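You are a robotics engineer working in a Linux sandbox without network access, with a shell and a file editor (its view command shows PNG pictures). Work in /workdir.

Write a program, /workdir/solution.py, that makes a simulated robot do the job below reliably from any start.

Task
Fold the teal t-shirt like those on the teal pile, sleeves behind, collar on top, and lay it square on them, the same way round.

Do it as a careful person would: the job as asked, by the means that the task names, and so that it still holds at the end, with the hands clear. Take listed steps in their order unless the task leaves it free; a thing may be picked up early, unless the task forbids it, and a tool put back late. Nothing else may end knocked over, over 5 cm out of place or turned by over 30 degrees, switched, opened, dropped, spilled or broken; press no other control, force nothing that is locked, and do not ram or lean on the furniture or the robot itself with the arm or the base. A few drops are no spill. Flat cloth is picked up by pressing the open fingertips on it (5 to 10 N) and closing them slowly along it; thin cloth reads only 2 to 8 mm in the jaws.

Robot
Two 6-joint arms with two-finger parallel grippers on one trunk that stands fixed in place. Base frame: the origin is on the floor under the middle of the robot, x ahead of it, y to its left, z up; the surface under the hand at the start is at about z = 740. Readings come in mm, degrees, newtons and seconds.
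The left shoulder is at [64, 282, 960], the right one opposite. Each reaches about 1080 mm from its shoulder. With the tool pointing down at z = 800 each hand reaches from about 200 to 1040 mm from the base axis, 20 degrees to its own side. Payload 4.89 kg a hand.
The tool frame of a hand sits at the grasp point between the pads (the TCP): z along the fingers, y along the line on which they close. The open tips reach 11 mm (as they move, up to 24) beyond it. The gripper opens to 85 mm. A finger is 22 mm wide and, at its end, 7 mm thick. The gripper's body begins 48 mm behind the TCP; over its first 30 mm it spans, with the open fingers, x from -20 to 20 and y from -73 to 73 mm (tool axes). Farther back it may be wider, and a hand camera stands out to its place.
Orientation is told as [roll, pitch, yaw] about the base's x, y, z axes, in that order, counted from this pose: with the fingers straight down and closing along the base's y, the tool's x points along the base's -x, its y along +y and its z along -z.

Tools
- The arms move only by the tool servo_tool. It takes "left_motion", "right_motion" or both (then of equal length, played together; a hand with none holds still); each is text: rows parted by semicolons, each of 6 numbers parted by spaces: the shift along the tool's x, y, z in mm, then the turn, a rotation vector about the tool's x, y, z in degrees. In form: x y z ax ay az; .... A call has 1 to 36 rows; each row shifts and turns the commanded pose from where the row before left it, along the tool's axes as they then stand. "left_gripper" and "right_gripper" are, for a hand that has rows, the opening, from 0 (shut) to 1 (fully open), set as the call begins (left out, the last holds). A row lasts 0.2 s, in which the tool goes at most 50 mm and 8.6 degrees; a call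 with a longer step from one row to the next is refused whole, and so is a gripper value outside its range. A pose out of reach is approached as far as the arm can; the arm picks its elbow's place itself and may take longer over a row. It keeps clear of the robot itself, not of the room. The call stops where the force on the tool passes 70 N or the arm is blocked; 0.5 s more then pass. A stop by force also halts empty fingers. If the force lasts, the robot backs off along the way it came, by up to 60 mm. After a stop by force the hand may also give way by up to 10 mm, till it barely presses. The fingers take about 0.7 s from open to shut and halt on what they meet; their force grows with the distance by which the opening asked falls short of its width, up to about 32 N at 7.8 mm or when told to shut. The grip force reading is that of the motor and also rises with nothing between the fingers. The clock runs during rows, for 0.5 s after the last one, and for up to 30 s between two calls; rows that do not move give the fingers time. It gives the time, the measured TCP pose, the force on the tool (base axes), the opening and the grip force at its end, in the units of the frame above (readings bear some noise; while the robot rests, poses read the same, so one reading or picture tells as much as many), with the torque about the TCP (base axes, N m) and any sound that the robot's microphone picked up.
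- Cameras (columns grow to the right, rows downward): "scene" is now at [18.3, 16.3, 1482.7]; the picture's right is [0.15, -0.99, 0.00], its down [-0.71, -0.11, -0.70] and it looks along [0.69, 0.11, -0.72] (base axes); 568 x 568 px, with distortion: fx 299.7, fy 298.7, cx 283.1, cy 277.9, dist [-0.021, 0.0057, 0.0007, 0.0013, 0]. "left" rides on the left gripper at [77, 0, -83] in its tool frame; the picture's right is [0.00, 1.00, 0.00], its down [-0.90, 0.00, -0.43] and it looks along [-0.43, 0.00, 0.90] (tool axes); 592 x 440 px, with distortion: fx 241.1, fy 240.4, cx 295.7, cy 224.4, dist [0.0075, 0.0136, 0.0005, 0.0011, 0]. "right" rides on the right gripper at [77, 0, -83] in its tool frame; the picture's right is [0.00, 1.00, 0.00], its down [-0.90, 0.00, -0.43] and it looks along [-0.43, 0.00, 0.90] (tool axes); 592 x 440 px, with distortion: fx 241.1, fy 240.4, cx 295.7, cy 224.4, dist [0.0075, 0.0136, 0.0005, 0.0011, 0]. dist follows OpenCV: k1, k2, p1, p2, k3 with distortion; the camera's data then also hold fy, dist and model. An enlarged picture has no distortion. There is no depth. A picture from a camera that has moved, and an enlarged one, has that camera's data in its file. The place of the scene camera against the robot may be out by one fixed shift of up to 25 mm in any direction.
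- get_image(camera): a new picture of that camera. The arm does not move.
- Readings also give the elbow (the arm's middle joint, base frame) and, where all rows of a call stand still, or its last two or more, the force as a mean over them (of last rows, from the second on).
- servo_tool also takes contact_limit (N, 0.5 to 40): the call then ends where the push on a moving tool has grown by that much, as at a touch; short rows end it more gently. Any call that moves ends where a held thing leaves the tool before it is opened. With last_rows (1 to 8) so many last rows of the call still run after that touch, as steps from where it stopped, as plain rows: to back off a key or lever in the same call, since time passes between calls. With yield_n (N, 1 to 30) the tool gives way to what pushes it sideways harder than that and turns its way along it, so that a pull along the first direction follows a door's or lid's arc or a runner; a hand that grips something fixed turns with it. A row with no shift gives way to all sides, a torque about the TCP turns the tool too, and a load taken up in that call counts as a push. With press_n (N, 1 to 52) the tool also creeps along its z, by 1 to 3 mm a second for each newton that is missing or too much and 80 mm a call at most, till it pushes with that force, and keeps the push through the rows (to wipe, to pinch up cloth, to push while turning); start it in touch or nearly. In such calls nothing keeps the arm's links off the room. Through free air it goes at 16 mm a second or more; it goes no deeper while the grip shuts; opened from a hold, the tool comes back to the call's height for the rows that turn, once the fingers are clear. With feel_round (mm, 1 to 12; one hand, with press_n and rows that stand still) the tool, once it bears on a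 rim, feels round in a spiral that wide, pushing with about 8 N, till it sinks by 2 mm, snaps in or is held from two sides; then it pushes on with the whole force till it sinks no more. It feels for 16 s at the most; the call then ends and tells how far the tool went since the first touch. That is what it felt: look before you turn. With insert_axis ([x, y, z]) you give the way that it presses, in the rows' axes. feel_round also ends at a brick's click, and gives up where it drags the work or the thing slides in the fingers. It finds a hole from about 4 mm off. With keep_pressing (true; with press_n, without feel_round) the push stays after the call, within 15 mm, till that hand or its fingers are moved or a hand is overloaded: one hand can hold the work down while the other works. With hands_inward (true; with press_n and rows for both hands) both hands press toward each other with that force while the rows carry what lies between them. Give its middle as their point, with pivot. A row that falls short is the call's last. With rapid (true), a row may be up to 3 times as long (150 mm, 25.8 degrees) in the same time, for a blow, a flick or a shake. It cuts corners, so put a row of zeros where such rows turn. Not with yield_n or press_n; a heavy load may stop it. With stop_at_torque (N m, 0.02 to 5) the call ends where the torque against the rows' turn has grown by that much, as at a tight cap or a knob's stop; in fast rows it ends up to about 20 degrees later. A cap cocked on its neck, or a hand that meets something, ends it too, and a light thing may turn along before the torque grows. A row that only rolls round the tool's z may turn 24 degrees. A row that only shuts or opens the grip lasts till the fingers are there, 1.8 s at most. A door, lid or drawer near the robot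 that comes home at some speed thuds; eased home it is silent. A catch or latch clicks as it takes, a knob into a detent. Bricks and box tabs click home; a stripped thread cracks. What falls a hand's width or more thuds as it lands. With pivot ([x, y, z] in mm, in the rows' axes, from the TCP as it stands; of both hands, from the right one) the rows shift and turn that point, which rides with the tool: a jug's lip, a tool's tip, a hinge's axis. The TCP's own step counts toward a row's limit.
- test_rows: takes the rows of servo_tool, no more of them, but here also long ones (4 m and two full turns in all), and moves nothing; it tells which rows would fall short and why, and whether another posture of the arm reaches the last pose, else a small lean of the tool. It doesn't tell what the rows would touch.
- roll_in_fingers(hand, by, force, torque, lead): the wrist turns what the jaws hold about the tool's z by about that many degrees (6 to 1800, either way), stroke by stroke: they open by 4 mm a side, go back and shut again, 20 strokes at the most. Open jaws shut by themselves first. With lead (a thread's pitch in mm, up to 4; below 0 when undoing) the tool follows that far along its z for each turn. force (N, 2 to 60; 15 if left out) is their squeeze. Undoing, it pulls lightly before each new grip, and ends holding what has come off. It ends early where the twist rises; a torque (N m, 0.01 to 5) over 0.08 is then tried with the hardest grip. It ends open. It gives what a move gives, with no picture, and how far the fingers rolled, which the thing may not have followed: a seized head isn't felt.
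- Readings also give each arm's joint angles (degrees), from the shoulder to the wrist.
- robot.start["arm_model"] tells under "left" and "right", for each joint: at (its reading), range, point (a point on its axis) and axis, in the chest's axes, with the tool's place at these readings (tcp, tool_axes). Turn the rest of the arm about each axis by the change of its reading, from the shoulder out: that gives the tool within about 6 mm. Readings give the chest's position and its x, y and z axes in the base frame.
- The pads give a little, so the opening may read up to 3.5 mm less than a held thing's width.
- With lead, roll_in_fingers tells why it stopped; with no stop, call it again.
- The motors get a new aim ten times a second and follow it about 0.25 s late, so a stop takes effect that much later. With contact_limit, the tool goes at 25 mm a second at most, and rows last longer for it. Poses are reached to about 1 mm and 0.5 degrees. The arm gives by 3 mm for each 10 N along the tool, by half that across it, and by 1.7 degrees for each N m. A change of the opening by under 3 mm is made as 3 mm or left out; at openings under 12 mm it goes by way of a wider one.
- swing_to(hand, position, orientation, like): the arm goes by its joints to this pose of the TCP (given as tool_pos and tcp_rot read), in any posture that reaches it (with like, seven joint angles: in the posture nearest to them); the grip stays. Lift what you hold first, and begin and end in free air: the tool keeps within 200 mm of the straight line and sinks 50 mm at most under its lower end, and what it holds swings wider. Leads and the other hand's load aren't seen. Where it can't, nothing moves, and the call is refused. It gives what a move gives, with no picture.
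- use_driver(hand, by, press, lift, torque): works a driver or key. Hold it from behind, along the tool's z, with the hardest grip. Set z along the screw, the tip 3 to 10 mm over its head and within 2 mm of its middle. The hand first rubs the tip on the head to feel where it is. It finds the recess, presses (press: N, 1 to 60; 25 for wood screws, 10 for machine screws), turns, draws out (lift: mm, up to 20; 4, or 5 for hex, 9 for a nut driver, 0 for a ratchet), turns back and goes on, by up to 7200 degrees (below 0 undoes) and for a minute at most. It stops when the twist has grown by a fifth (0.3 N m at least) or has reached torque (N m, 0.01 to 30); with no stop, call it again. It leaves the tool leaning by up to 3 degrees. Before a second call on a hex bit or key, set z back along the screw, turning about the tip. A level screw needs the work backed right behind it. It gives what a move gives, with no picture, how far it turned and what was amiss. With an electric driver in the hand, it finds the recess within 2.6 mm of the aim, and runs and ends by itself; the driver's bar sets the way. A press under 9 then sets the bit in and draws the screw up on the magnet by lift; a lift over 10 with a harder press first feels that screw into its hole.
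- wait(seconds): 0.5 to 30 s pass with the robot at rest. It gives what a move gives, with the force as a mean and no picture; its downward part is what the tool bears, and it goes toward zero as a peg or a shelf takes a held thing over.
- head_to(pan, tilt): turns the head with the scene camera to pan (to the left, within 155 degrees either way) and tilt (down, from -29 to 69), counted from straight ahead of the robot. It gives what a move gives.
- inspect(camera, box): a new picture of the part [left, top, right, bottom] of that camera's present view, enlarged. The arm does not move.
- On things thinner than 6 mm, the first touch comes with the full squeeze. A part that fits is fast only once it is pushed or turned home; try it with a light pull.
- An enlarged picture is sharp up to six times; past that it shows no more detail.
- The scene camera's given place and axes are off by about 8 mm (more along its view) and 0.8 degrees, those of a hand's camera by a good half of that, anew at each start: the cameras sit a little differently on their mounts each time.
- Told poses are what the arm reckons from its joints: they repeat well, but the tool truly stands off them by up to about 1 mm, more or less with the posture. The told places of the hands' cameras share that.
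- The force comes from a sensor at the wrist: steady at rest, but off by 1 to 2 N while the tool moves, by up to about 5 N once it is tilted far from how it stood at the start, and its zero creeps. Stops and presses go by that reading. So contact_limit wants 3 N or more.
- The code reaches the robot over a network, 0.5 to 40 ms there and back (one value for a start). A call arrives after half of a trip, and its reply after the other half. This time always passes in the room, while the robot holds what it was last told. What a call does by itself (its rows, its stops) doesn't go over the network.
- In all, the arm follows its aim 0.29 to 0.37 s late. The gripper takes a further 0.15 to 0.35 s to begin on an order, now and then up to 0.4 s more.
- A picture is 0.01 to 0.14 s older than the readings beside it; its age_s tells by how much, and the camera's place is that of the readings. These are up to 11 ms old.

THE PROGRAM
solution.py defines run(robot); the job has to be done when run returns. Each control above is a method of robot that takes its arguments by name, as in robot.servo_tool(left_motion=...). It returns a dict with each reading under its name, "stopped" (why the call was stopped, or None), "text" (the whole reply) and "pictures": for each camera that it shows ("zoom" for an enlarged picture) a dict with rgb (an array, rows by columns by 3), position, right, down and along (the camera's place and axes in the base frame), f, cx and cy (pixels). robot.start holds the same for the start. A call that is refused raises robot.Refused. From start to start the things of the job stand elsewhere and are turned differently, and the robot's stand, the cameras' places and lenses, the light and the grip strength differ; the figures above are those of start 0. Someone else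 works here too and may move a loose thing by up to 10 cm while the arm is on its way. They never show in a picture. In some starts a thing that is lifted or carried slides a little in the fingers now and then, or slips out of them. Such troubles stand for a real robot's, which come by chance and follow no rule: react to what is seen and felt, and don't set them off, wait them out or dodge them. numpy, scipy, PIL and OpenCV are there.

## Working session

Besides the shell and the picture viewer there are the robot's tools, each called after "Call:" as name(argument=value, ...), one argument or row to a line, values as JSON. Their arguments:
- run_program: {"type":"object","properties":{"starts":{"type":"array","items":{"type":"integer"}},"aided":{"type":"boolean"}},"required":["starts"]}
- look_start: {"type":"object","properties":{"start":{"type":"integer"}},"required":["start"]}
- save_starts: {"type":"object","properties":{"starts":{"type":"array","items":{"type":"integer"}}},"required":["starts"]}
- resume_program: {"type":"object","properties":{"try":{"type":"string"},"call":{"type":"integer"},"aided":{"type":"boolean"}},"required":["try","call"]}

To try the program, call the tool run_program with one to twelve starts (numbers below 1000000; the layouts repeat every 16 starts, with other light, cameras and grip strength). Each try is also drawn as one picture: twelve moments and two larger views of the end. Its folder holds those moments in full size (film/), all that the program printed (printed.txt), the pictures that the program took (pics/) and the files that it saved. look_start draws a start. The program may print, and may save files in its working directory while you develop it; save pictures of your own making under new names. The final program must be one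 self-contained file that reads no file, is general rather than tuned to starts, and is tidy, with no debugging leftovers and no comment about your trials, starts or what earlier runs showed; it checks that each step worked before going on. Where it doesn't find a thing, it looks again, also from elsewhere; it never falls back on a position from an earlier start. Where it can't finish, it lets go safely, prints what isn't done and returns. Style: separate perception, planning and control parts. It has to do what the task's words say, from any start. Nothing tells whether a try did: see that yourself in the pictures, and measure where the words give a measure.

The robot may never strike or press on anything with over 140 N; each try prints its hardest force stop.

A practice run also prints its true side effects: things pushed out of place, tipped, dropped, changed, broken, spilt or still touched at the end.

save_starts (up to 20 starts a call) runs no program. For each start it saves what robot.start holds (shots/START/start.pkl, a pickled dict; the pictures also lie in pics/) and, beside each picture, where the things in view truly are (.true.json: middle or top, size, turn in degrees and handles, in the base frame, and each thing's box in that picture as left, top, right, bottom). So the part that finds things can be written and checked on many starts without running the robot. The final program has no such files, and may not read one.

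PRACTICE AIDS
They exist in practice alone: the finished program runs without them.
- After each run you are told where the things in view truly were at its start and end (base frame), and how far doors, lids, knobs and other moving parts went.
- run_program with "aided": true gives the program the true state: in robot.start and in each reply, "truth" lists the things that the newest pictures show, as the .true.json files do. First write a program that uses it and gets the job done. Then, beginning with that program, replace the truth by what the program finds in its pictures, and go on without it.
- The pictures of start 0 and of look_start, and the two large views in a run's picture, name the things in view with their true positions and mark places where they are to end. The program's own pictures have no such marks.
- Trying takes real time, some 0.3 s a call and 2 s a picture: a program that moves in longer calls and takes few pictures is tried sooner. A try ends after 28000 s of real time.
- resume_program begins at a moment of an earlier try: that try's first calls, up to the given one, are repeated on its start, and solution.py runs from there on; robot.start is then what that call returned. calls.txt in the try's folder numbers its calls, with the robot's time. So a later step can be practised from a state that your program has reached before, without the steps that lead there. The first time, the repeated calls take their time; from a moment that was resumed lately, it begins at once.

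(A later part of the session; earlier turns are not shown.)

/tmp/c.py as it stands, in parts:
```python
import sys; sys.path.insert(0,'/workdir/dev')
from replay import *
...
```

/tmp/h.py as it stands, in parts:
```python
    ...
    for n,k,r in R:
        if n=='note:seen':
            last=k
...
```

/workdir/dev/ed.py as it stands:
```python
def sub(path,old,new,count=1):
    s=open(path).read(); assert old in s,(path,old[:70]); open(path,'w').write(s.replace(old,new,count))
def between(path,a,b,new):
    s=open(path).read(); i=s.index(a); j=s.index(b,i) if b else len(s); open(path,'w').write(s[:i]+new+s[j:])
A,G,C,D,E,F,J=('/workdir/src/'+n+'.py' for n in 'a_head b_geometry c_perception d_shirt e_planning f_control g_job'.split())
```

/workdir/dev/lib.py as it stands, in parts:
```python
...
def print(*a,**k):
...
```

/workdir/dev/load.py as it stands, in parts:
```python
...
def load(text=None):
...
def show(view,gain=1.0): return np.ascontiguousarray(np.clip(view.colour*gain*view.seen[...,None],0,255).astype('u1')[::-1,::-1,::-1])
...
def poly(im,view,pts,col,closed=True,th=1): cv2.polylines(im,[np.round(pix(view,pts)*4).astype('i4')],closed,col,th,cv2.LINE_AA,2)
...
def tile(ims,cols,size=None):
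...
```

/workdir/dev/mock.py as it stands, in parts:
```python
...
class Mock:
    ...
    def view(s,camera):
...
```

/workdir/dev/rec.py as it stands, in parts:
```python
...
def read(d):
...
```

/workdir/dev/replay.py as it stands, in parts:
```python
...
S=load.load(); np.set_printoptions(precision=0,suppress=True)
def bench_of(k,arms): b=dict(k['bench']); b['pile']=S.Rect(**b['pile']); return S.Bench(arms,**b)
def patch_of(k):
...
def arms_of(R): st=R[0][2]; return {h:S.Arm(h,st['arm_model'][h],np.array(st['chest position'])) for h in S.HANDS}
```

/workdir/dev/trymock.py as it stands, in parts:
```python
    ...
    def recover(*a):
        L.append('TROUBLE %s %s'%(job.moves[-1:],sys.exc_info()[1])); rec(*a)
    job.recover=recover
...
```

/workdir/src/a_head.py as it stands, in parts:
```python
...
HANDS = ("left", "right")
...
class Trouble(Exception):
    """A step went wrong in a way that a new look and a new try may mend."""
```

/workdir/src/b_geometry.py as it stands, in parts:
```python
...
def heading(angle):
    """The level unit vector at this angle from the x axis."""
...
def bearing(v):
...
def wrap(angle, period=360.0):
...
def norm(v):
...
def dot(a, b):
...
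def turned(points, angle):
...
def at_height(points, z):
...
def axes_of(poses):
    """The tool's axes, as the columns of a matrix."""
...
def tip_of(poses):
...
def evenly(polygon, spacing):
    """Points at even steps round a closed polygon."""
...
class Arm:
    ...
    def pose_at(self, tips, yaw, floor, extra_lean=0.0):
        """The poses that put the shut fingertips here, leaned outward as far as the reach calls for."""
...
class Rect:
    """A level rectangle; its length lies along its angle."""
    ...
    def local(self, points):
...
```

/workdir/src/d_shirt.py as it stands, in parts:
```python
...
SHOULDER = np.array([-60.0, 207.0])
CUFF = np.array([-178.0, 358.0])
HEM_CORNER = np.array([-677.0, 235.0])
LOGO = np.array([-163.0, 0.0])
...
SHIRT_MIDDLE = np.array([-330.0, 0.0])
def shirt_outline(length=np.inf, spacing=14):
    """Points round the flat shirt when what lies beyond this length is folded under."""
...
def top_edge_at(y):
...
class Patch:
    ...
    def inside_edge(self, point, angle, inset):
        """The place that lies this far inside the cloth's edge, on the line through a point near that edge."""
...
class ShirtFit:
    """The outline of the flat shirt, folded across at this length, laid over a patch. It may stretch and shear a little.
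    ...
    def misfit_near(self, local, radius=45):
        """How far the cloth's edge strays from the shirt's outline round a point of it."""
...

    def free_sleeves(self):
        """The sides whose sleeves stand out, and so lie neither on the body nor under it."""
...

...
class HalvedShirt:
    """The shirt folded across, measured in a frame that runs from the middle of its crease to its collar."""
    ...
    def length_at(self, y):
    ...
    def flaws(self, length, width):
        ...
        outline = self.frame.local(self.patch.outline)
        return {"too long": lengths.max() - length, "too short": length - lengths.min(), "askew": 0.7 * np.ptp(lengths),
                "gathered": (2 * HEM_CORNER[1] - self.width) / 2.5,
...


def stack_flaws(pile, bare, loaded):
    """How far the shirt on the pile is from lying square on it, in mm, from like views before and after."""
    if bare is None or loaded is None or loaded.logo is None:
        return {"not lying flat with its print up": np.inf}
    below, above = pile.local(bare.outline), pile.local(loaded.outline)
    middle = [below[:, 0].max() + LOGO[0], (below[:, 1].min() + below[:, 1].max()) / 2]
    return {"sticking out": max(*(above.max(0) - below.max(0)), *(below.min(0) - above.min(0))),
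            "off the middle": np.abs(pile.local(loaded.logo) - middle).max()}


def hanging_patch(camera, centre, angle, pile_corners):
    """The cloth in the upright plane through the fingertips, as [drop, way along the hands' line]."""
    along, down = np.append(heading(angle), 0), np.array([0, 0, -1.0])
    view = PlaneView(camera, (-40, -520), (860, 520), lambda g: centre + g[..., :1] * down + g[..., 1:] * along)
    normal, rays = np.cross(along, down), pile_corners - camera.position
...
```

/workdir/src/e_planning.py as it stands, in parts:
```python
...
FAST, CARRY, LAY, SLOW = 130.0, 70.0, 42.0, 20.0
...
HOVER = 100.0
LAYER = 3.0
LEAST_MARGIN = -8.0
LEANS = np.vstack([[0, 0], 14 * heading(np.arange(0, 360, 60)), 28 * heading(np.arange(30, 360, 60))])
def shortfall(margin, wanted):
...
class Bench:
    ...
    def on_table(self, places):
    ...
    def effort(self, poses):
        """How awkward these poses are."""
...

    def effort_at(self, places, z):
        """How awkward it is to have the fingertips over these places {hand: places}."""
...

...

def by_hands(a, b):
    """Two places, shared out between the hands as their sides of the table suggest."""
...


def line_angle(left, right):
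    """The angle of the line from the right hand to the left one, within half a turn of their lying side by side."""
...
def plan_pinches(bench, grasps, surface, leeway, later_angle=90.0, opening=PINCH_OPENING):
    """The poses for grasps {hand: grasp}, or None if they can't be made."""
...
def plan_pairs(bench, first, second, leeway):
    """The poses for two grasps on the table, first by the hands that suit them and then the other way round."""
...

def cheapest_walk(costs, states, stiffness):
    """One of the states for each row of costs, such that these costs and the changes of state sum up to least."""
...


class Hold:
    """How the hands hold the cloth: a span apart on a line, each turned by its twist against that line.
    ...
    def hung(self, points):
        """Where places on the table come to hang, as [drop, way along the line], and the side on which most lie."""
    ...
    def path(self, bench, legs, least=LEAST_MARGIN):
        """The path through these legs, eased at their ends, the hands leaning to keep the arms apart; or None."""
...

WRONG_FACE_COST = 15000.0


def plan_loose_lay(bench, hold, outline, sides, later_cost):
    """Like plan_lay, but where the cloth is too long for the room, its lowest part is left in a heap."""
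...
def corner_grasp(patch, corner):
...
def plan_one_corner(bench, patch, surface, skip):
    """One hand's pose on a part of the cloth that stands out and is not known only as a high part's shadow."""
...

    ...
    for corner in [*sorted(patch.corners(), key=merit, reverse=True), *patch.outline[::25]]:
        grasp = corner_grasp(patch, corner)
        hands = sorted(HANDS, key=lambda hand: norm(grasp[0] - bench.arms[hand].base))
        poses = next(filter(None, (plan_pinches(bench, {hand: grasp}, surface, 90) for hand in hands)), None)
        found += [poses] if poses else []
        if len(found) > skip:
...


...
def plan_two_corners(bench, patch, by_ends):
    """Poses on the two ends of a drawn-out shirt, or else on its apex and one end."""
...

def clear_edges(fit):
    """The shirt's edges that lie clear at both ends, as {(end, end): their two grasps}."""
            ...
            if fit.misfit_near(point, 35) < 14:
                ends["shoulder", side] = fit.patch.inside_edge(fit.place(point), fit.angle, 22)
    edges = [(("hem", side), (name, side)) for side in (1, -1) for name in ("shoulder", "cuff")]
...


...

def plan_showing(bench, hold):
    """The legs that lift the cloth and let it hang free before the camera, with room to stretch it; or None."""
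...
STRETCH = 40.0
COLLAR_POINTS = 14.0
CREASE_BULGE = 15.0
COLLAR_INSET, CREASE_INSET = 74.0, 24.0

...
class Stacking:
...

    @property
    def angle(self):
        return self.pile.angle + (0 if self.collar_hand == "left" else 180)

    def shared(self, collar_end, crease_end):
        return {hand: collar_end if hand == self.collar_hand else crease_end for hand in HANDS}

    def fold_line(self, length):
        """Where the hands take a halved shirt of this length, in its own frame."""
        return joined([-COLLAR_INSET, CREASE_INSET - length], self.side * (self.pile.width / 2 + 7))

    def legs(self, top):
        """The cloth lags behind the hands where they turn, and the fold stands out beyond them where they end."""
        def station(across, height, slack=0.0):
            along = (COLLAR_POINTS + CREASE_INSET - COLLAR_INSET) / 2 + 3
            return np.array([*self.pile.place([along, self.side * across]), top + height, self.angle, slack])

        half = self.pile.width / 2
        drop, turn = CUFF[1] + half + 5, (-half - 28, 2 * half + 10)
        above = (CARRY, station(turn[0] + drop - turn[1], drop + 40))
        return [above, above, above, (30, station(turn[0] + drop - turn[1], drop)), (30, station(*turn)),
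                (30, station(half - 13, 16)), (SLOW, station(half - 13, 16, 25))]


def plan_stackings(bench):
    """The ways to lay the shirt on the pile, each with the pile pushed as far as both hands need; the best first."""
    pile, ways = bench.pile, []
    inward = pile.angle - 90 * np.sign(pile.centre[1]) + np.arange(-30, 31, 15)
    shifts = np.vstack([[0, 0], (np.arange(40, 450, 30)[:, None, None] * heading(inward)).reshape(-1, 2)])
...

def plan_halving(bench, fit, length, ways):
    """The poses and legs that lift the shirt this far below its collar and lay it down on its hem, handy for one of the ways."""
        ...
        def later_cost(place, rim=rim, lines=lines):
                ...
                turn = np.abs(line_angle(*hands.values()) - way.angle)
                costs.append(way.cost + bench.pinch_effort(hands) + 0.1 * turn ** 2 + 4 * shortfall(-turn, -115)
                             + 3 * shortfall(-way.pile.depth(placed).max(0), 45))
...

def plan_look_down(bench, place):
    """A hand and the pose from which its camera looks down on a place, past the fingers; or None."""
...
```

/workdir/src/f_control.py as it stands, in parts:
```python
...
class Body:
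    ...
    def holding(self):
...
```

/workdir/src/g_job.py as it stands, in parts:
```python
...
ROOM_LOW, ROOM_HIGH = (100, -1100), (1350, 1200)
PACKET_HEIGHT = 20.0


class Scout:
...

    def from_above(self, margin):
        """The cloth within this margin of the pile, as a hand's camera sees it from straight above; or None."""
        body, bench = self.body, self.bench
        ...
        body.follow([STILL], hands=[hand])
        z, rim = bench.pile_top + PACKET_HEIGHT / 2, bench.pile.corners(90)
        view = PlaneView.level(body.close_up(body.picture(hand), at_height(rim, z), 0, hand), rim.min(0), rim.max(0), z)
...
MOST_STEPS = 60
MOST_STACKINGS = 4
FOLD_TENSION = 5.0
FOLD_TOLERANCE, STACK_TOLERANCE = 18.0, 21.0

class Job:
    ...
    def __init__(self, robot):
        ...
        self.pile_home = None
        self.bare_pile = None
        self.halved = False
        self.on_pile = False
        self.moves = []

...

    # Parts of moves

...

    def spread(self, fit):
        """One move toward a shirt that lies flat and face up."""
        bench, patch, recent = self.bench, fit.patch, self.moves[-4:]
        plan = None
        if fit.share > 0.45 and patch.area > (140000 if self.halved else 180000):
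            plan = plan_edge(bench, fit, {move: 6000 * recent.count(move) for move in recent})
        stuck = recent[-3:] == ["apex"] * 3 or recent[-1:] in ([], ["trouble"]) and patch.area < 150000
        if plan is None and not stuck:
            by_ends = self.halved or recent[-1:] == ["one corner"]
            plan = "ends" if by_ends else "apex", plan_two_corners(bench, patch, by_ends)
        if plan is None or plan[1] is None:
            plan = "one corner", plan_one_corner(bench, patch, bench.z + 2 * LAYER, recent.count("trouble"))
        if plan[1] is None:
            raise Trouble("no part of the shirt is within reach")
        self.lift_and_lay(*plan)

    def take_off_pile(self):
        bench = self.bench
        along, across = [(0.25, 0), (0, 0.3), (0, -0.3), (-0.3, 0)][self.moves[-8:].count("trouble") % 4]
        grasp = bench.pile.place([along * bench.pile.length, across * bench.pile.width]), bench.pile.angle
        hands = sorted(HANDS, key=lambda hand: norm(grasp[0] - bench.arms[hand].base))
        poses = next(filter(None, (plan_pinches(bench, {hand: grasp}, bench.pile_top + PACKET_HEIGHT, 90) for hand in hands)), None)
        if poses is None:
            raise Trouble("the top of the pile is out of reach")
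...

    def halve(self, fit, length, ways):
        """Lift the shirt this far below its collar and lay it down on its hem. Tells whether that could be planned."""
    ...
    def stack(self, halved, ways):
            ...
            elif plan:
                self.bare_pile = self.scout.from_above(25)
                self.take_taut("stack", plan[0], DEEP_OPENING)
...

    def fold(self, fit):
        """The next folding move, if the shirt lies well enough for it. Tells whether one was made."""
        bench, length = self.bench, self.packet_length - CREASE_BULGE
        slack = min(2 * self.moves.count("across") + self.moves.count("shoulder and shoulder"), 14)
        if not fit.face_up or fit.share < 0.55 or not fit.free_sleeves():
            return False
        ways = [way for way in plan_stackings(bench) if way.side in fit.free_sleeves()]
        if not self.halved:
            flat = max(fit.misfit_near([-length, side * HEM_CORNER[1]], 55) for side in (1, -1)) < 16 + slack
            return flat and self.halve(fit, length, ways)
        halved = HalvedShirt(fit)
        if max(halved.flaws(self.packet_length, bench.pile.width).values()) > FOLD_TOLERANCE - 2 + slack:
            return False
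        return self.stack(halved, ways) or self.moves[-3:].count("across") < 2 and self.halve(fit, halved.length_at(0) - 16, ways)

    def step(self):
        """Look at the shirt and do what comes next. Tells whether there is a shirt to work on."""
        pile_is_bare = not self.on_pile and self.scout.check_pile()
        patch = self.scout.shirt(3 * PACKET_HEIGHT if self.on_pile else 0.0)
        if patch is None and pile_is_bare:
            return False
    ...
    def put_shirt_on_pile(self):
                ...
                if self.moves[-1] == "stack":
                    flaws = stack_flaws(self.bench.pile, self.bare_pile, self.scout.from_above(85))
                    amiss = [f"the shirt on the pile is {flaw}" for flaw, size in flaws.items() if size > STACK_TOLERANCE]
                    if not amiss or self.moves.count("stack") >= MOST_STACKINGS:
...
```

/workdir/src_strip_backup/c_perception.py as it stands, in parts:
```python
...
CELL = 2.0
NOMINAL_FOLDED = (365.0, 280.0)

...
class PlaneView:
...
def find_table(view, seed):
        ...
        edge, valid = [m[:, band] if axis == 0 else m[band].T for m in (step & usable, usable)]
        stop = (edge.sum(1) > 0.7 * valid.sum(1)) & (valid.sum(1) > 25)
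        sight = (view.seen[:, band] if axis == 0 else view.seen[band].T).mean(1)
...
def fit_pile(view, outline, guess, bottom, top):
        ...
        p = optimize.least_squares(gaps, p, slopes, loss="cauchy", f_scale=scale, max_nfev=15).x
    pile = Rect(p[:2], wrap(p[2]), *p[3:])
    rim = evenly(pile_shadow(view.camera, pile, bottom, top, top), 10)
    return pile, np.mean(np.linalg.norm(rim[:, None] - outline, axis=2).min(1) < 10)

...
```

View /tmp/o.png

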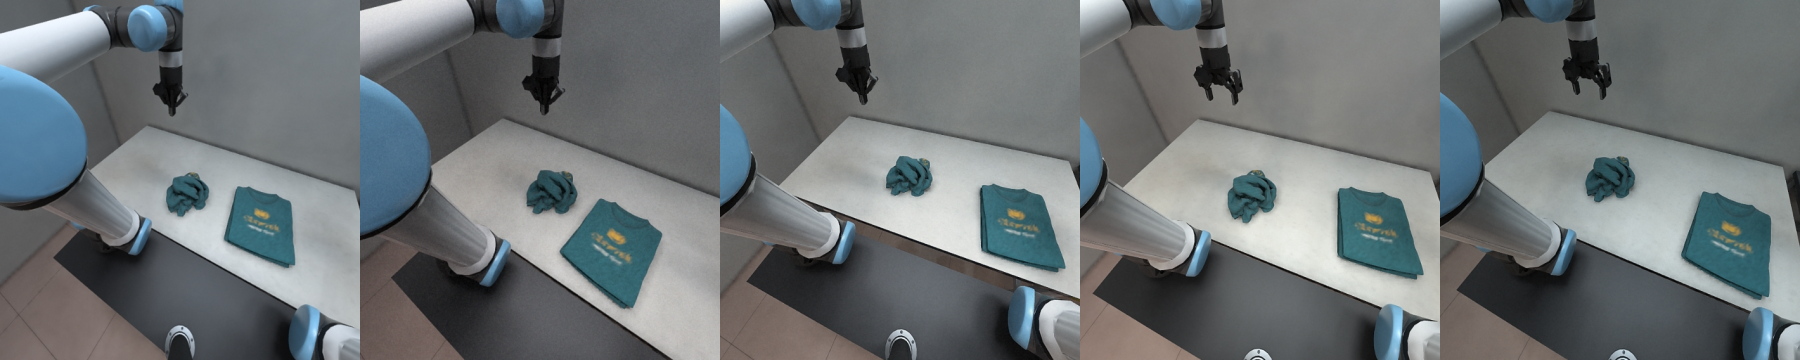

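```bash
cd /workdir; cp -r src /tmp/src_018
cp /tmp/h.py dev/halvings.py; cp /tmp/c.py dev/corners.py; python3 - <<'E'
import sys; sys.path.insert(0,'/workdir/dev')
from ed import *
sub(C,"edge.sum(1) > 0.7 * valid.sum(1)","edge.sum(1) > 0.5 * valid.sum(1)")
sub(C,"NOMINAL_FOLDED = (365.0, 280.0)","NOMINAL_FOLDED = np.array([360.0, 278.0])")
sub(C,'''    pile = Rect(p[:2], wrap(p[2]), *p[3:])
    rim = evenly(pile_shadow(view.camera, pile, bottom, top, top), 10)
    return pile, np.mean(np.linalg.norm(rim[:, None] - outline, axis=2).min(1) < 10)''',
'''    rim = evenly(pile_shadow(view.camera, Rect(p[:2], *p[2:]), bottom, top, top), 10)
    return Rect(p[:2], wrap(p[2]), *(p[3:] + NOMINAL_FOLDED) / 2), np.mean(norm(rim[:, None] - outline).min(1) < 10)''')
sub(D,'''    def free_sleeves(self):''','''    def unevenness(self, length):
        """How far the shirt is from lying flat enough to be folded across at this length, in mm."""
        longer, wider, _ = np.abs(self.params[3:])
        return max(80 * (0.95 - self.share), -longer * HEM_CORNER[0], 1.6 * wider * HEM_CORNER[1],
                   *(self.misfit_near([-length, side * HEM_CORNER[1]], 55) for side in (1, -1)))

    def free_sleeves(self):''')
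sub(D,'''"askew": 0.7 * np.ptp(lengths),''','''"askew": 0.75 * np.ptp(lengths),''')
between(D,"def stack_flaws","def hanging_patch",'''def stack_flaws(pile, bare, loaded):
    """How far the shirt on the pile is from lying square on it, in mm, from like views before and after."""
    if bare is None or loaded is None or loaded.logo is None:
        return {"not lying flat with its print up": np.inf}
    below, above = pile.local(bare.outline), pile.local(loaded.outline)
    middle = [below[:, 0].max() + LOGO[0] + 3, (below[:, 1].min() + below[:, 1].max()) / 2]
    folds = [-above[:, 0], above[:, 1], -above[:, 1]]
    return {"over the edge": max(*(above.max(0) - below.max(0)), *(below.min(0) - above.min(0))),
            "too large": (np.ptp(above, axis=0) - np.ptp(below, axis=0)).max() - 8,
            "sticking out": 1.4 * max(edge.max() - np.median(edge[edge > edge.max() - 40]) for edge in folds),
            "off the middle": np.abs(pile.local(loaded.logo) - middle).max()}


''')
between(E,"    def effort_at(","def by_hands",'''    def effort_at(self, places, z, closing=None):
        """How awkward it is to have the fingertips over these places {hand: places}, closing along this angle."""
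        poses = {}
        for hand, place in places.items():
            azimuth = self.arms[hand].azimuth(place)
            yaw = azimuth if closing is None else azimuth + wrap(closing + 90 - azimuth, 180)
            poses[hand] = self.arms[hand].pose_at(at_height(place, z), yaw, self.z)
        return self.effort(poses)

    def pinch_effort(self, places, closing=None):
        return self.effort_at(places, self.z, closing) + sum(
            3 * shortfall(self.on_table(place), 45) + 0.3 * shortfall(900 - norm(place - self.arms[hand].base), 0)
            for hand, place in places.items())

    def fold_effort(self, places):
        """How awkward it is to pinch a fold line at these places, closing across it, and to lift it."""
        closing = line_angle(*places.values()) + 90
        return self.pinch_effort(places, closing) + self.effort_at(places, self.z + HOVER, closing)


''')
between(E,"def clear_edges","def plan_showing",'''def edge_ends(fit):
    """Where the shirt's corners and shoulders can be taken, as {(name, side): (how far they stray from the fit, place)}."""
    ends, corners = {}, fit.patch.corners()
    for side in (1, -1):
        for name, point in (("hem", HEM_CORNER * [1, side]), ("cuff", CUFF * [1, side])):
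            corner = min(corners, key=lambda c: norm(c - fit.place(point)), default=fit.patch.outline[0])
            ends[name, side] = max(fit.misfit_near(point, 40), norm(corner - fit.place(point)) / 2.5), corner_grasp(fit.patch, corner)[0]
        points = [np.array([top_edge_at(y), y * side]) for y in (SHOULDER[1] - 15, SHOULDER[1] - 70)]
        misfits = [fit.misfit_near(point, 35) for point in points]
        pick = int(misfits[0] > max(14, misfits[1]))
        ends["shoulder", side] = misfits[pick], fit.patch.inside_edge(fit.place(points[pick]), fit.angle, 22)
    return {end: found for end, found in ends.items() if found[0] < 28}


def likely_edges(fit):
    """The edges by which the shirt may be lifted, as (cost, name, their two grasps)."""
    ends = edge_ends(fit)
    for name, cost in EDGE_COSTS.items():
        first, second = name.split(" and ")
        for side, other in [(1, -1)] if first == second else [(1, 1), (-1, -1)]:
            if (first, side) in ends and (second, other) in ends:
                misfits, places = zip(ends[first, side], ends[second, other])
                yield cost + 8 * sum(np.square(misfits)), name, [(place, bearing(places[0] - places[1]) + 90) for place in places]


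def plan_flat_lay(bench, hold, outline, marks, face_side):
    """The cost and legs for laying the open shirt face up, so that it can be folded across or lifted by its shoulders.

    The marks are the two ends of that fold and the two shoulders. The fold is handiest with the collar ahead.
    """
    def later_cost(place):
        places = [place(mark.clip([0, -np.inf])) for mark in marks]
        hands = by_hands(*places[:2])
        behind = dot(turned(hands["left"] - hands["right"], 90), places[2] - places[0]) > 0
        return bench.fold_effort(hands) + 0.3 * bench.pinch_effort(by_hands(*places[2:])) + 1500 * behind

    return plan_loose_lay(bench, hold, outline, {face_side: 0.0, -face_side: WRONG_FACE_COST}, later_cost)


def fold_marks(fit):
    return fit.place([[x, side * SHOULDER[1]] for x in (SHIRT_MIDDLE[0], SHOULDER[0] - 20) for side in (1, -1)])


def plan_edge(bench, fit, penalties):
    """The name of the edge by which the shirt is best lifted and laid flat, and the poses for it; None if there is none."""
    best_cost, best = np.inf, None
    for cost, name, grasps in sorted(likely_edges(fit), key=lambda edge: edge[0]):
        cost += penalties.get(name, 0)
        for poses in plan_pairs(bench, *grasps, 90) if cost < best_cost else ():
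            hold = Hold(poses)
            outline, body_side = hold.hung(fit.place(shirt_outline()))
            legs = plan_showing(bench, hold)
            plan = legs and plan_flat_lay(bench, Hold(poses, 20, legs[-1][1]), outline, hold.hung(fold_marks(fit))[0],
                                          body_side if fit.face_up else -body_side)
            if plan and cost + plan[0] < best_cost:
                best_cost, best = cost + plan[0], (name, poses)
    return best


''')
sub(E,"WRONG_FACE_COST = 15000.0\n",'''WRONG_FACE_COST = 12000.0
EDGE_COSTS = {"shoulder and shoulder": 0, "hem and hem": 6000, "hem and shoulder": 6000, "hem and cuff": 8000}
''')
sub(E,'''COLLAR_POINTS = 14.0
CREASE_BULGE = 15.0
''','''CREASE_BULGE = 8.0
''')
between(E,"    def legs(self, top):","def plan_stackings",'''    def legs(self, top):
        """The cloth lags behind the hands where they turn, and the fold stands out beyond them where they end.

        The far fold takes up more cloth at the crease, so that end is put down farther out.
        """
        def station(across, height, skew=0.0, slack=0.0):
            place = self.pile.place([(CREASE_INSET - COLLAR_INSET) / 2 + CREASE_BULGE, self.side * (across - 2.3 * skew)])
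            return np.array([*place, top + height, self.angle + self.side * skew, slack])

        half = self.pile.width / 2
        drop, turn = CUFF[1] + half + 5, (-half - 28, 2 * half + 10)
        start = turn[0] + drop - turn[1]
        return [*[(CARRY, station(start, drop + 40, 3.5))] * 3, (30, station(start, drop, 3.5)), (30, station(*turn, 3.5)),
                (30, station(half - 13, 16)), (SLOW, station(half - 13, 16, slack=18))]


''')
sub(E,"way.cost + bench.pinch_effort(hands) + 0.1","way.cost + bench.fold_effort(hands) + 0.1")
sub(E,'''def plan_halving(bench, fit, length, ways):''','''def plan_halving(bench, fit, length, ways):''')
sub(E,'''def plan_look_down(''','''def plan_unstacking(bench, packet, skip):
    """One hand's pose for lifting the shirt off the pile, or None. Taken by its collar, it falls open."""
    pile = bench.pile
    grasps = [(pile.place([along * pile.length, across * pile.width]), PACKET_HEIGHT)
              for along, across in ((0.3, 0), (0, 0.3), (0, -0.3), (-0.3, 0))]
    if packet is not None:
        collar = packet.outline[pile.local(packet.outline)[:, 0].argmax()]
        grasps = [(collar - inset * heading(pile.angle), 2 * LAYER) for inset in (14, 30)] + grasps
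    place, height = grasps[skip % len(grasps)]
    return plan_single(bench, (place, pile.angle), bench.pile_top + height, 30)


def plan_look_down(''')
sub(E,'''def cheapest_walk(''','''def plan_single(bench, grasp, surface, leeway):
    """The pose of the nearest hand that can make this grasp, or None."""
    hands = sorted(HANDS, key=lambda hand: norm(grasp[0] - bench.arms[hand].base))
    return next(filter(None, (plan_pinches(bench, {hand: grasp}, surface, leeway) for hand in hands)), None)


def cheapest_walk(''')
sub(E,'''        grasp = corner_grasp(patch, corner)
        hands = sorted(HANDS, key=lambda hand: norm(grasp[0] - bench.arms[hand].base))
        poses = next(filter(None, (plan_pinches(bench, {hand: grasp}, surface, 90) for hand in hands)), None)
''','''        poses = plan_single(bench, corner_grasp(patch, corner), surface, 90)
''')
sub(E,"LAYER = 3.0\n","LAYER, PACKET_HEIGHT = 3.0, 20.0\n")
sub(J,"PACKET_HEIGHT = 20.0\n","")
sub(J,'''    def from_above(self, margin):
        """The cloth within this margin of the pile, as a hand's camera sees it from straight above; or None."""''',
'''    def from_above(self, margin, height):
        """The cloth within this margin of the pile and this high over its top, seen straight down from a hand; or None."""''')
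sub(J,"bench.pile_top + PACKET_HEIGHT / 2, bench.pile.corners(90)","bench.pile_top + height, bench.pile.corners(90)")
sub(J,"FOLD_TOLERANCE, STACK_TOLERANCE = 18.0, 21.0","FLAT_TOLERANCE, FOLD_TOLERANCE, STACK_TOLERANCE = 17.0, 17.0, 21.0")
sub(J,"        self.bare_pile = None\n","        self.bare_pile = self.packet = None\n")
between(J,"    @property\n    def packet_length","    # Parts of moves",'''    @property
    def packet_length(self):
        return self.bench.pile.length + CREASE_BULGE

    def lately(self, *moves):
        """How many of the last moves in a row were among these, failed ones included."""
        return len(list(itertools.takewhile(lambda move: move in moves, (move for move in self.moves[::-1] if move != "trouble"))))

''')
between(J,"    def spread(self, fit):","    def halve(self",'''    def spread(self, fit):
        """One move toward a shirt that lies flat and face up. A halved one falls open when lifted by its cuffs."""
        bench, patch, recent = self.bench, fit.patch, self.moves[-4:]
        plan = None
        if not self.halved and fit.share > 0.45 and patch.area > OPEN_AREA and self.lately(*EDGE_COSTS) < 6:
            plan = plan_edge(bench, fit, {move: 3000 * recent.count(move) ** 2 for move in recent})
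        fresh = recent[-1:] in ([], ["trouble"]) and patch.area < 0.8 * OPEN_AREA
        if plan is None and not fresh and self.lately("apex", "ends") < (4 if patch.area > OPEN_AREA else 3):
            by_ends = self.halved or recent[-1:] == ["one corner"]
            plan = "ends" if by_ends else "apex", plan_two_corners(bench, patch, by_ends)
        if plan is None or plan[1] is None:
            plan = "one corner", plan_one_corner(bench, patch, bench.z + 2 * LAYER, self.moves[-9:].count("one corner"))
        if plan[1] is None:
            raise Trouble("no part of the shirt is within reach")
        self.lift_and_lay(*plan)

    def take_off_pile(self):
        poses = plan_unstacking(self.bench, self.packet, self.moves[-12:].count("trouble") if self.moves[-1] == "trouble" else 0)
        if poses is None:
            raise Trouble("the top of the pile is out of reach")
        self.lift_and_lay("one corner", poses)

''')
sub(J,"self.scout.from_above(25)","self.scout.from_above(25, -8.0)")
between(J,"    def fold(self, fit):","    def step(self",'''    def fold(self, fit):
        """The next folding move, if the shirt lies well enough for it. Tells whether one was made.

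        The longer a state is sought in vain, the less is asked of it.
        """
        bench, length = self.bench, self.packet_length - CREASE_BULGE
        if not fit.face_up or fit.share < 0.55 or self.lately("across", "push", "stack") > 6:
            return False
        ways = plan_stackings(bench)
        free_ways = [way for way in ways if way.side in fit.free_sleeves()]
        if not self.halved:
            slack = min(6 * max(self.lately("apex", *EDGE_COSTS) - 1, 0) + 25 * self.lately("across"), 25)
            return fit.unevenness(length) < FLAT_TOLERANCE + slack and self.halve(fit, length, free_ways or ways)
        halved = HalvedShirt(fit)
        slack = min(2 * (self.moves.count("across") - 1), 6)
        if max(halved.flaws(self.packet_length, bench.pile.width).values()) > FOLD_TOLERANCE + slack:
            return False
        return self.stack(halved, free_ways) or self.halve(fit, halved.length_at(0) - 16, free_ways or ways)

''')
sub(J,"MOST_STACKINGS = 4\n","MOST_STACKINGS = 4\nOPEN_AREA = 180000.0\n")
sub(J,'''                    flaws = stack_flaws(self.bench.pile, self.bare_pile, self.scout.from_above(85))
''','''                    self.packet = self.scout.from_above(85, PACKET_HEIGHT)
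                    flaws = stack_flaws(self.bench.pile, self.bare_pile, self.packet)
''')
sub(J,'''        self.on_pile = False
        if len(body.holding()) == 2:''','''        self.on_pile, self.packet = False, None
        if len(body.holding()) == 2:''')
E
cat > /tmp/rp.py <<'E'
import sys; sys.path.insert(0,'/workdir/dev')
from replay import *
import traceback
class Fake: pass
ims=[]
for d in sys.argv[2:]:
    R=rec.read(d); arms=arms_of(R); out=[]
    for name,k,r in R:
        if name!='note:seen': continue
        if any('side' in m or 'packet' in m for m in k['moves']): continue
        job=S.Job.__new__(S.Job); job.scout=Fake(); job.scout.bench=b=bench_of(k,arms); job.moves=list(k['moves']); job.halved=k.get('halved',False); job.on_pile=False; job.pile_home=None
        did=[]; P=[]; job.scout.from_above=lambda *a:None; job.slide_pile=lambda g:did.append('push')
        job.lift_and_lay=lambda m,p:(did.append(m),P.append(p)); job.take_taut=lambda m,p,*a:(did.append(m),P.append(p)); job.lay=lambda legs,*a:None
        t=time.process_time(); patch=patch_of(k); hv=job.halved
        if patch.area<150000 and not hv: continue
        try:
            fit=S.ShirtFit(patch,job.packet_length if hv else np.inf)
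            if not job.fold(fit): job.spread(fit)
        except S.Trouble as e: did.append('TROUBLE %s'%e)
        except Exception: traceback.print_exc()
        t=time.process_time()-t; u=fit.unevenness(358)
        out.append('#%d %s%s (%.0fs)'%(k['n'],'H ' if hv else '',' '.join(did).replace('shoulder','s').replace(' and ','&'),t))
        if hv: continue
        v=S.PlaneView.level(patch.view.camera,patch.centre-450,patch.centre+450,743); im=load.show(v,1.3); load.poly(im,v,fit.place(fit.points),(0,255,255) if fit.face_up else (255,0,255))
        for h,p in (P[0] if P else {}).items():
            tp=S.tip_of(p)[:2]; a=S.axes_of(p)[:2,1]*20; load.poly(im,v,[tp-a,tp+a],(0,0,255) if h=='left' else (0,160,255),th=5)
        cv2.putText(im,'%s#%d u%.0f %s'%(d[-2:],k['n'],u,' '.join(did).replace('shoulder','s').replace(' and ','&')),(3,26),0,1,(0,0,255),2); ims.append(im)
    print(d[-2:],'; '.join(out),flush=True)
cv2.imwrite(sys.argv[1],load.tile(ims,10,186))
E
cp /tmp/rp.py dev/replan.py; export OMP_NUM_THREADS=1; (python3 dev/replan.py /tmp/o.png runs/018_* > /tmp/a.txt 2>&1 & python3 dev/replan.py /tmp/o2.png runs/010_* > /tmp/b.txt 2>&1; wait); cat /tmp/a.txt /tmp/b.txt
```

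```text
48 #79 s&s (2s); #96 across (1s); #115 H push (1s); #126 H stack (1s)
49 #78 s&s (2s); #95 across (1s); #114 H stack (1s)
50 #78 apex (0s); #95 s&s (2s); #114 H push (1s); #131 hem&cuff (2s); #148 s&s (1s); #165 across (1s); #182 hem&s (1s); #199 across (1s); #218 H push (1s); #234 H stack (1s)
51 #78 apex (0s); #95 hem&cuff (1s); #112 s&s (1s); #129 hem&s (2s); #146 across (2s); #165 H ends (1s); #178 H ends (1s); #195 apex (0s); #212 apex (0s)
52 #86 apex (0s); #103 s&s (1s); #116 s&s (1s); #133 s&s (1s); #152 H ends (1s); #168 hem&cuff (1s); #185 s&s (1s); #204 H across (1s); #221 apex (1s); #238 across (1s)
53 #78 apex (0s); #129 apex (0s); #146 hem&hem (1s); #165 H one corner (1s); #181 H stack (1s)
54 #79 apex (0s); #96 hem&hem (1s); #115 H one corner (1s); #149 s&s (1s); #166 across (1s); #185 H push (1s); #196 H stack (1s); #213 apex (0s)
55 #79 s&s (1s); #96 across (1s); #110 across (1s); #129 H push (1s); #140 H stack (1s)
56 #79 s&s (1s); #96 across (1s); #115 H push (1s); #126 H stack (1s)
57 #84 s&s (1s); #101 across (2s); #120 H stack (1s); #200 hem&s (2s); #217 s&s (1s); #234 s&s (1s)
58 #83 s&s (1s); #100 s&s (2s); #119 H ends (1s); #136 apex (0s); #153 apex (0s); #170 s&s (1s); #187 across (2s); #204 across (1s); #223 H across (1s)
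59 #78 s&s (1s); #95 across (1s); #114 H push (1s); #125 H stack (1s); #188 hem&hem (1s); #205 apex (1s); #224 H stack (1s)
32 #96 hem&hem (1s); #113 apex (0s); #130 across (1s)
33 #77 s&s (1s); #94 across (2s); #111 across (1s)
34 #78 hem&s (1s); #95 across (1s)
35 
36 #108 s&s (1s); #125 s&s (1s); #142 s&s (2s); #159 across (1s)
37 #78 hem&hem (1s); #95 hem&hem (1s); #108 hem&hem (1s); #125 hem&hem (1s)
38 #79 hem&cuff (1s); #96 hem&s (1s); #113 across (1s)
39 #78 apex (0s); #95 s&s (1s)
40 #108 s&s (1s); #125 s&s (1s); #142 hem&s (2s); #159 hem&s (2s); #176 across (1s)
41 #79 hem&s (2s); #96 hem&hem (3s)
42 #79 apex (0s); #118 s&s (1s); #154 one corner (0s); #187 s&s (1s); #205 one corner (1s); #220 one corner (1s); #234 one corner (1s)
46 #98 s&s (1s); #115 across (1s); #171 s&s (1s); #188 across (1s); #205 across (1s)
```

View /tmp/o.png

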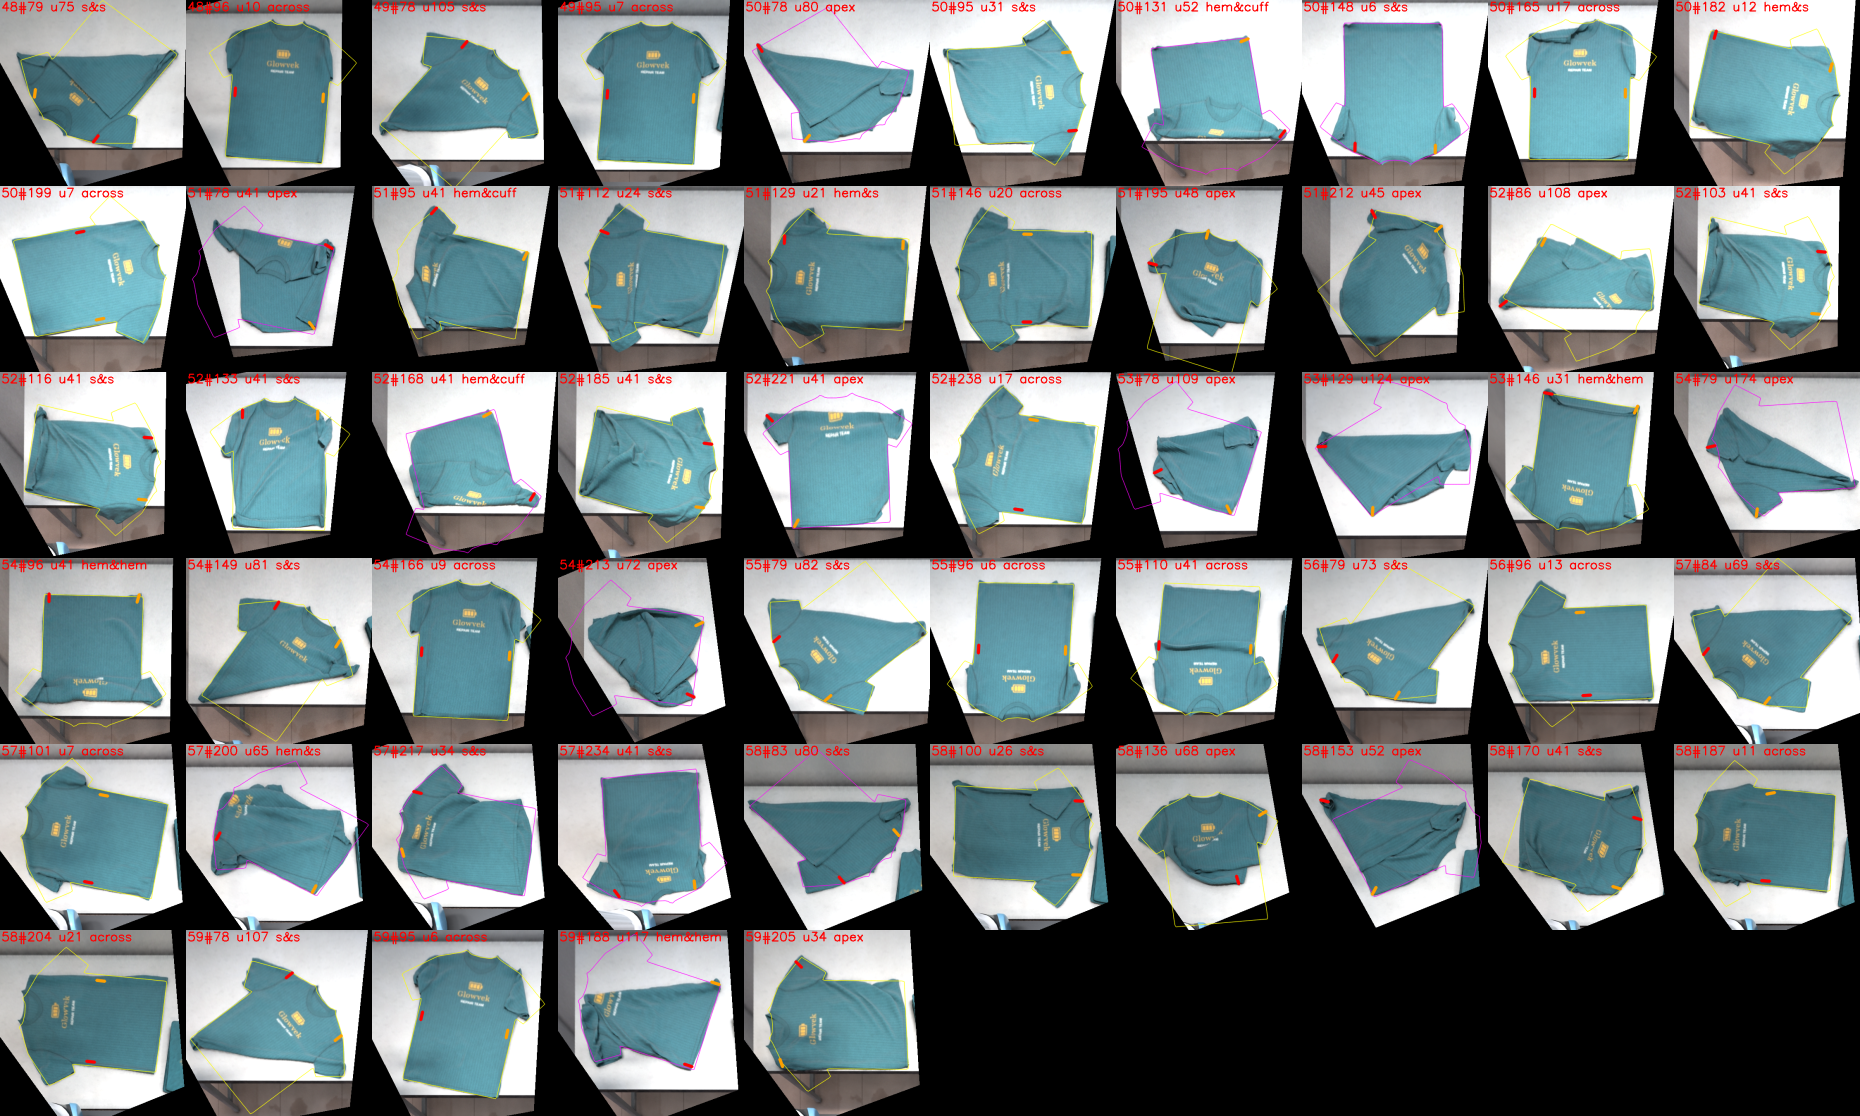

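```bash
cd /workdir; ls; ls src dev runs | head -150; wc -l src/*.py
```

```text
dev
pics
runs
shots
solution.py
src
src_strip_backup
start0
dev:
__pycache__
bench.py
build.py
corners.py
ed.py
exp.py
exp_survey.py
finals.py
geo.py
halvings.py
lib.py
load.py
mock.py
mockexp.py
mocksol.py
rec.py
replan.py
replay.py
sheet.py
trail.py
trymock.py
view.py
xview.py

runs:
002_start0
003_start0
004_start0
004_start6
005_start0
005_start1
005_start11
005_start12
005_start15
005_start2
005_start3
005_start4
005_start5
005_start6
005_start7
005_start8
007_start0
007_start1
007_start10
007_start13
007_start14
007_start15
007_start2
007_start3
007_start4
007_start5
007_start7
007_start9
008_start16
008_start17
008_start18
008_start19
008_start21
008_start23
008_start25
008_start26
008_start28
008_start29
008_start30
008_start31
009_start0
009_start1
009_start10
009_start13
009_start14
009_start18
009_start21
009_start3
009_start4
009_start7
009_start8
009_start9
010_start32
010_start33
010_start34
010_start35
010_start36
010_start37
010_start38
010_start39
010_start40
010_start41
010_start42
010_start46
011_start9
012_start10
013_start39
014_start39
015_start39
016_start39
017_start33
018_start48
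018_start49
018_start50
018_start51
018_start52
018_start53
018_start54
018_start55
018_start56
018_start57
018_start58
018_start59

src:
a_head.py
b_geometry.py
c_perception.py
d_shirt.py
e_planning.py
f_control.py
g_job.py
   24 src/a_head.py
  197 src/b_geometry.py
  270 src/c_perception.py
  201 src/d_shirt.py
  626 src/e_planning.py
  153 src/f_control.py
  374 src/g_job.py
 1845 total
```

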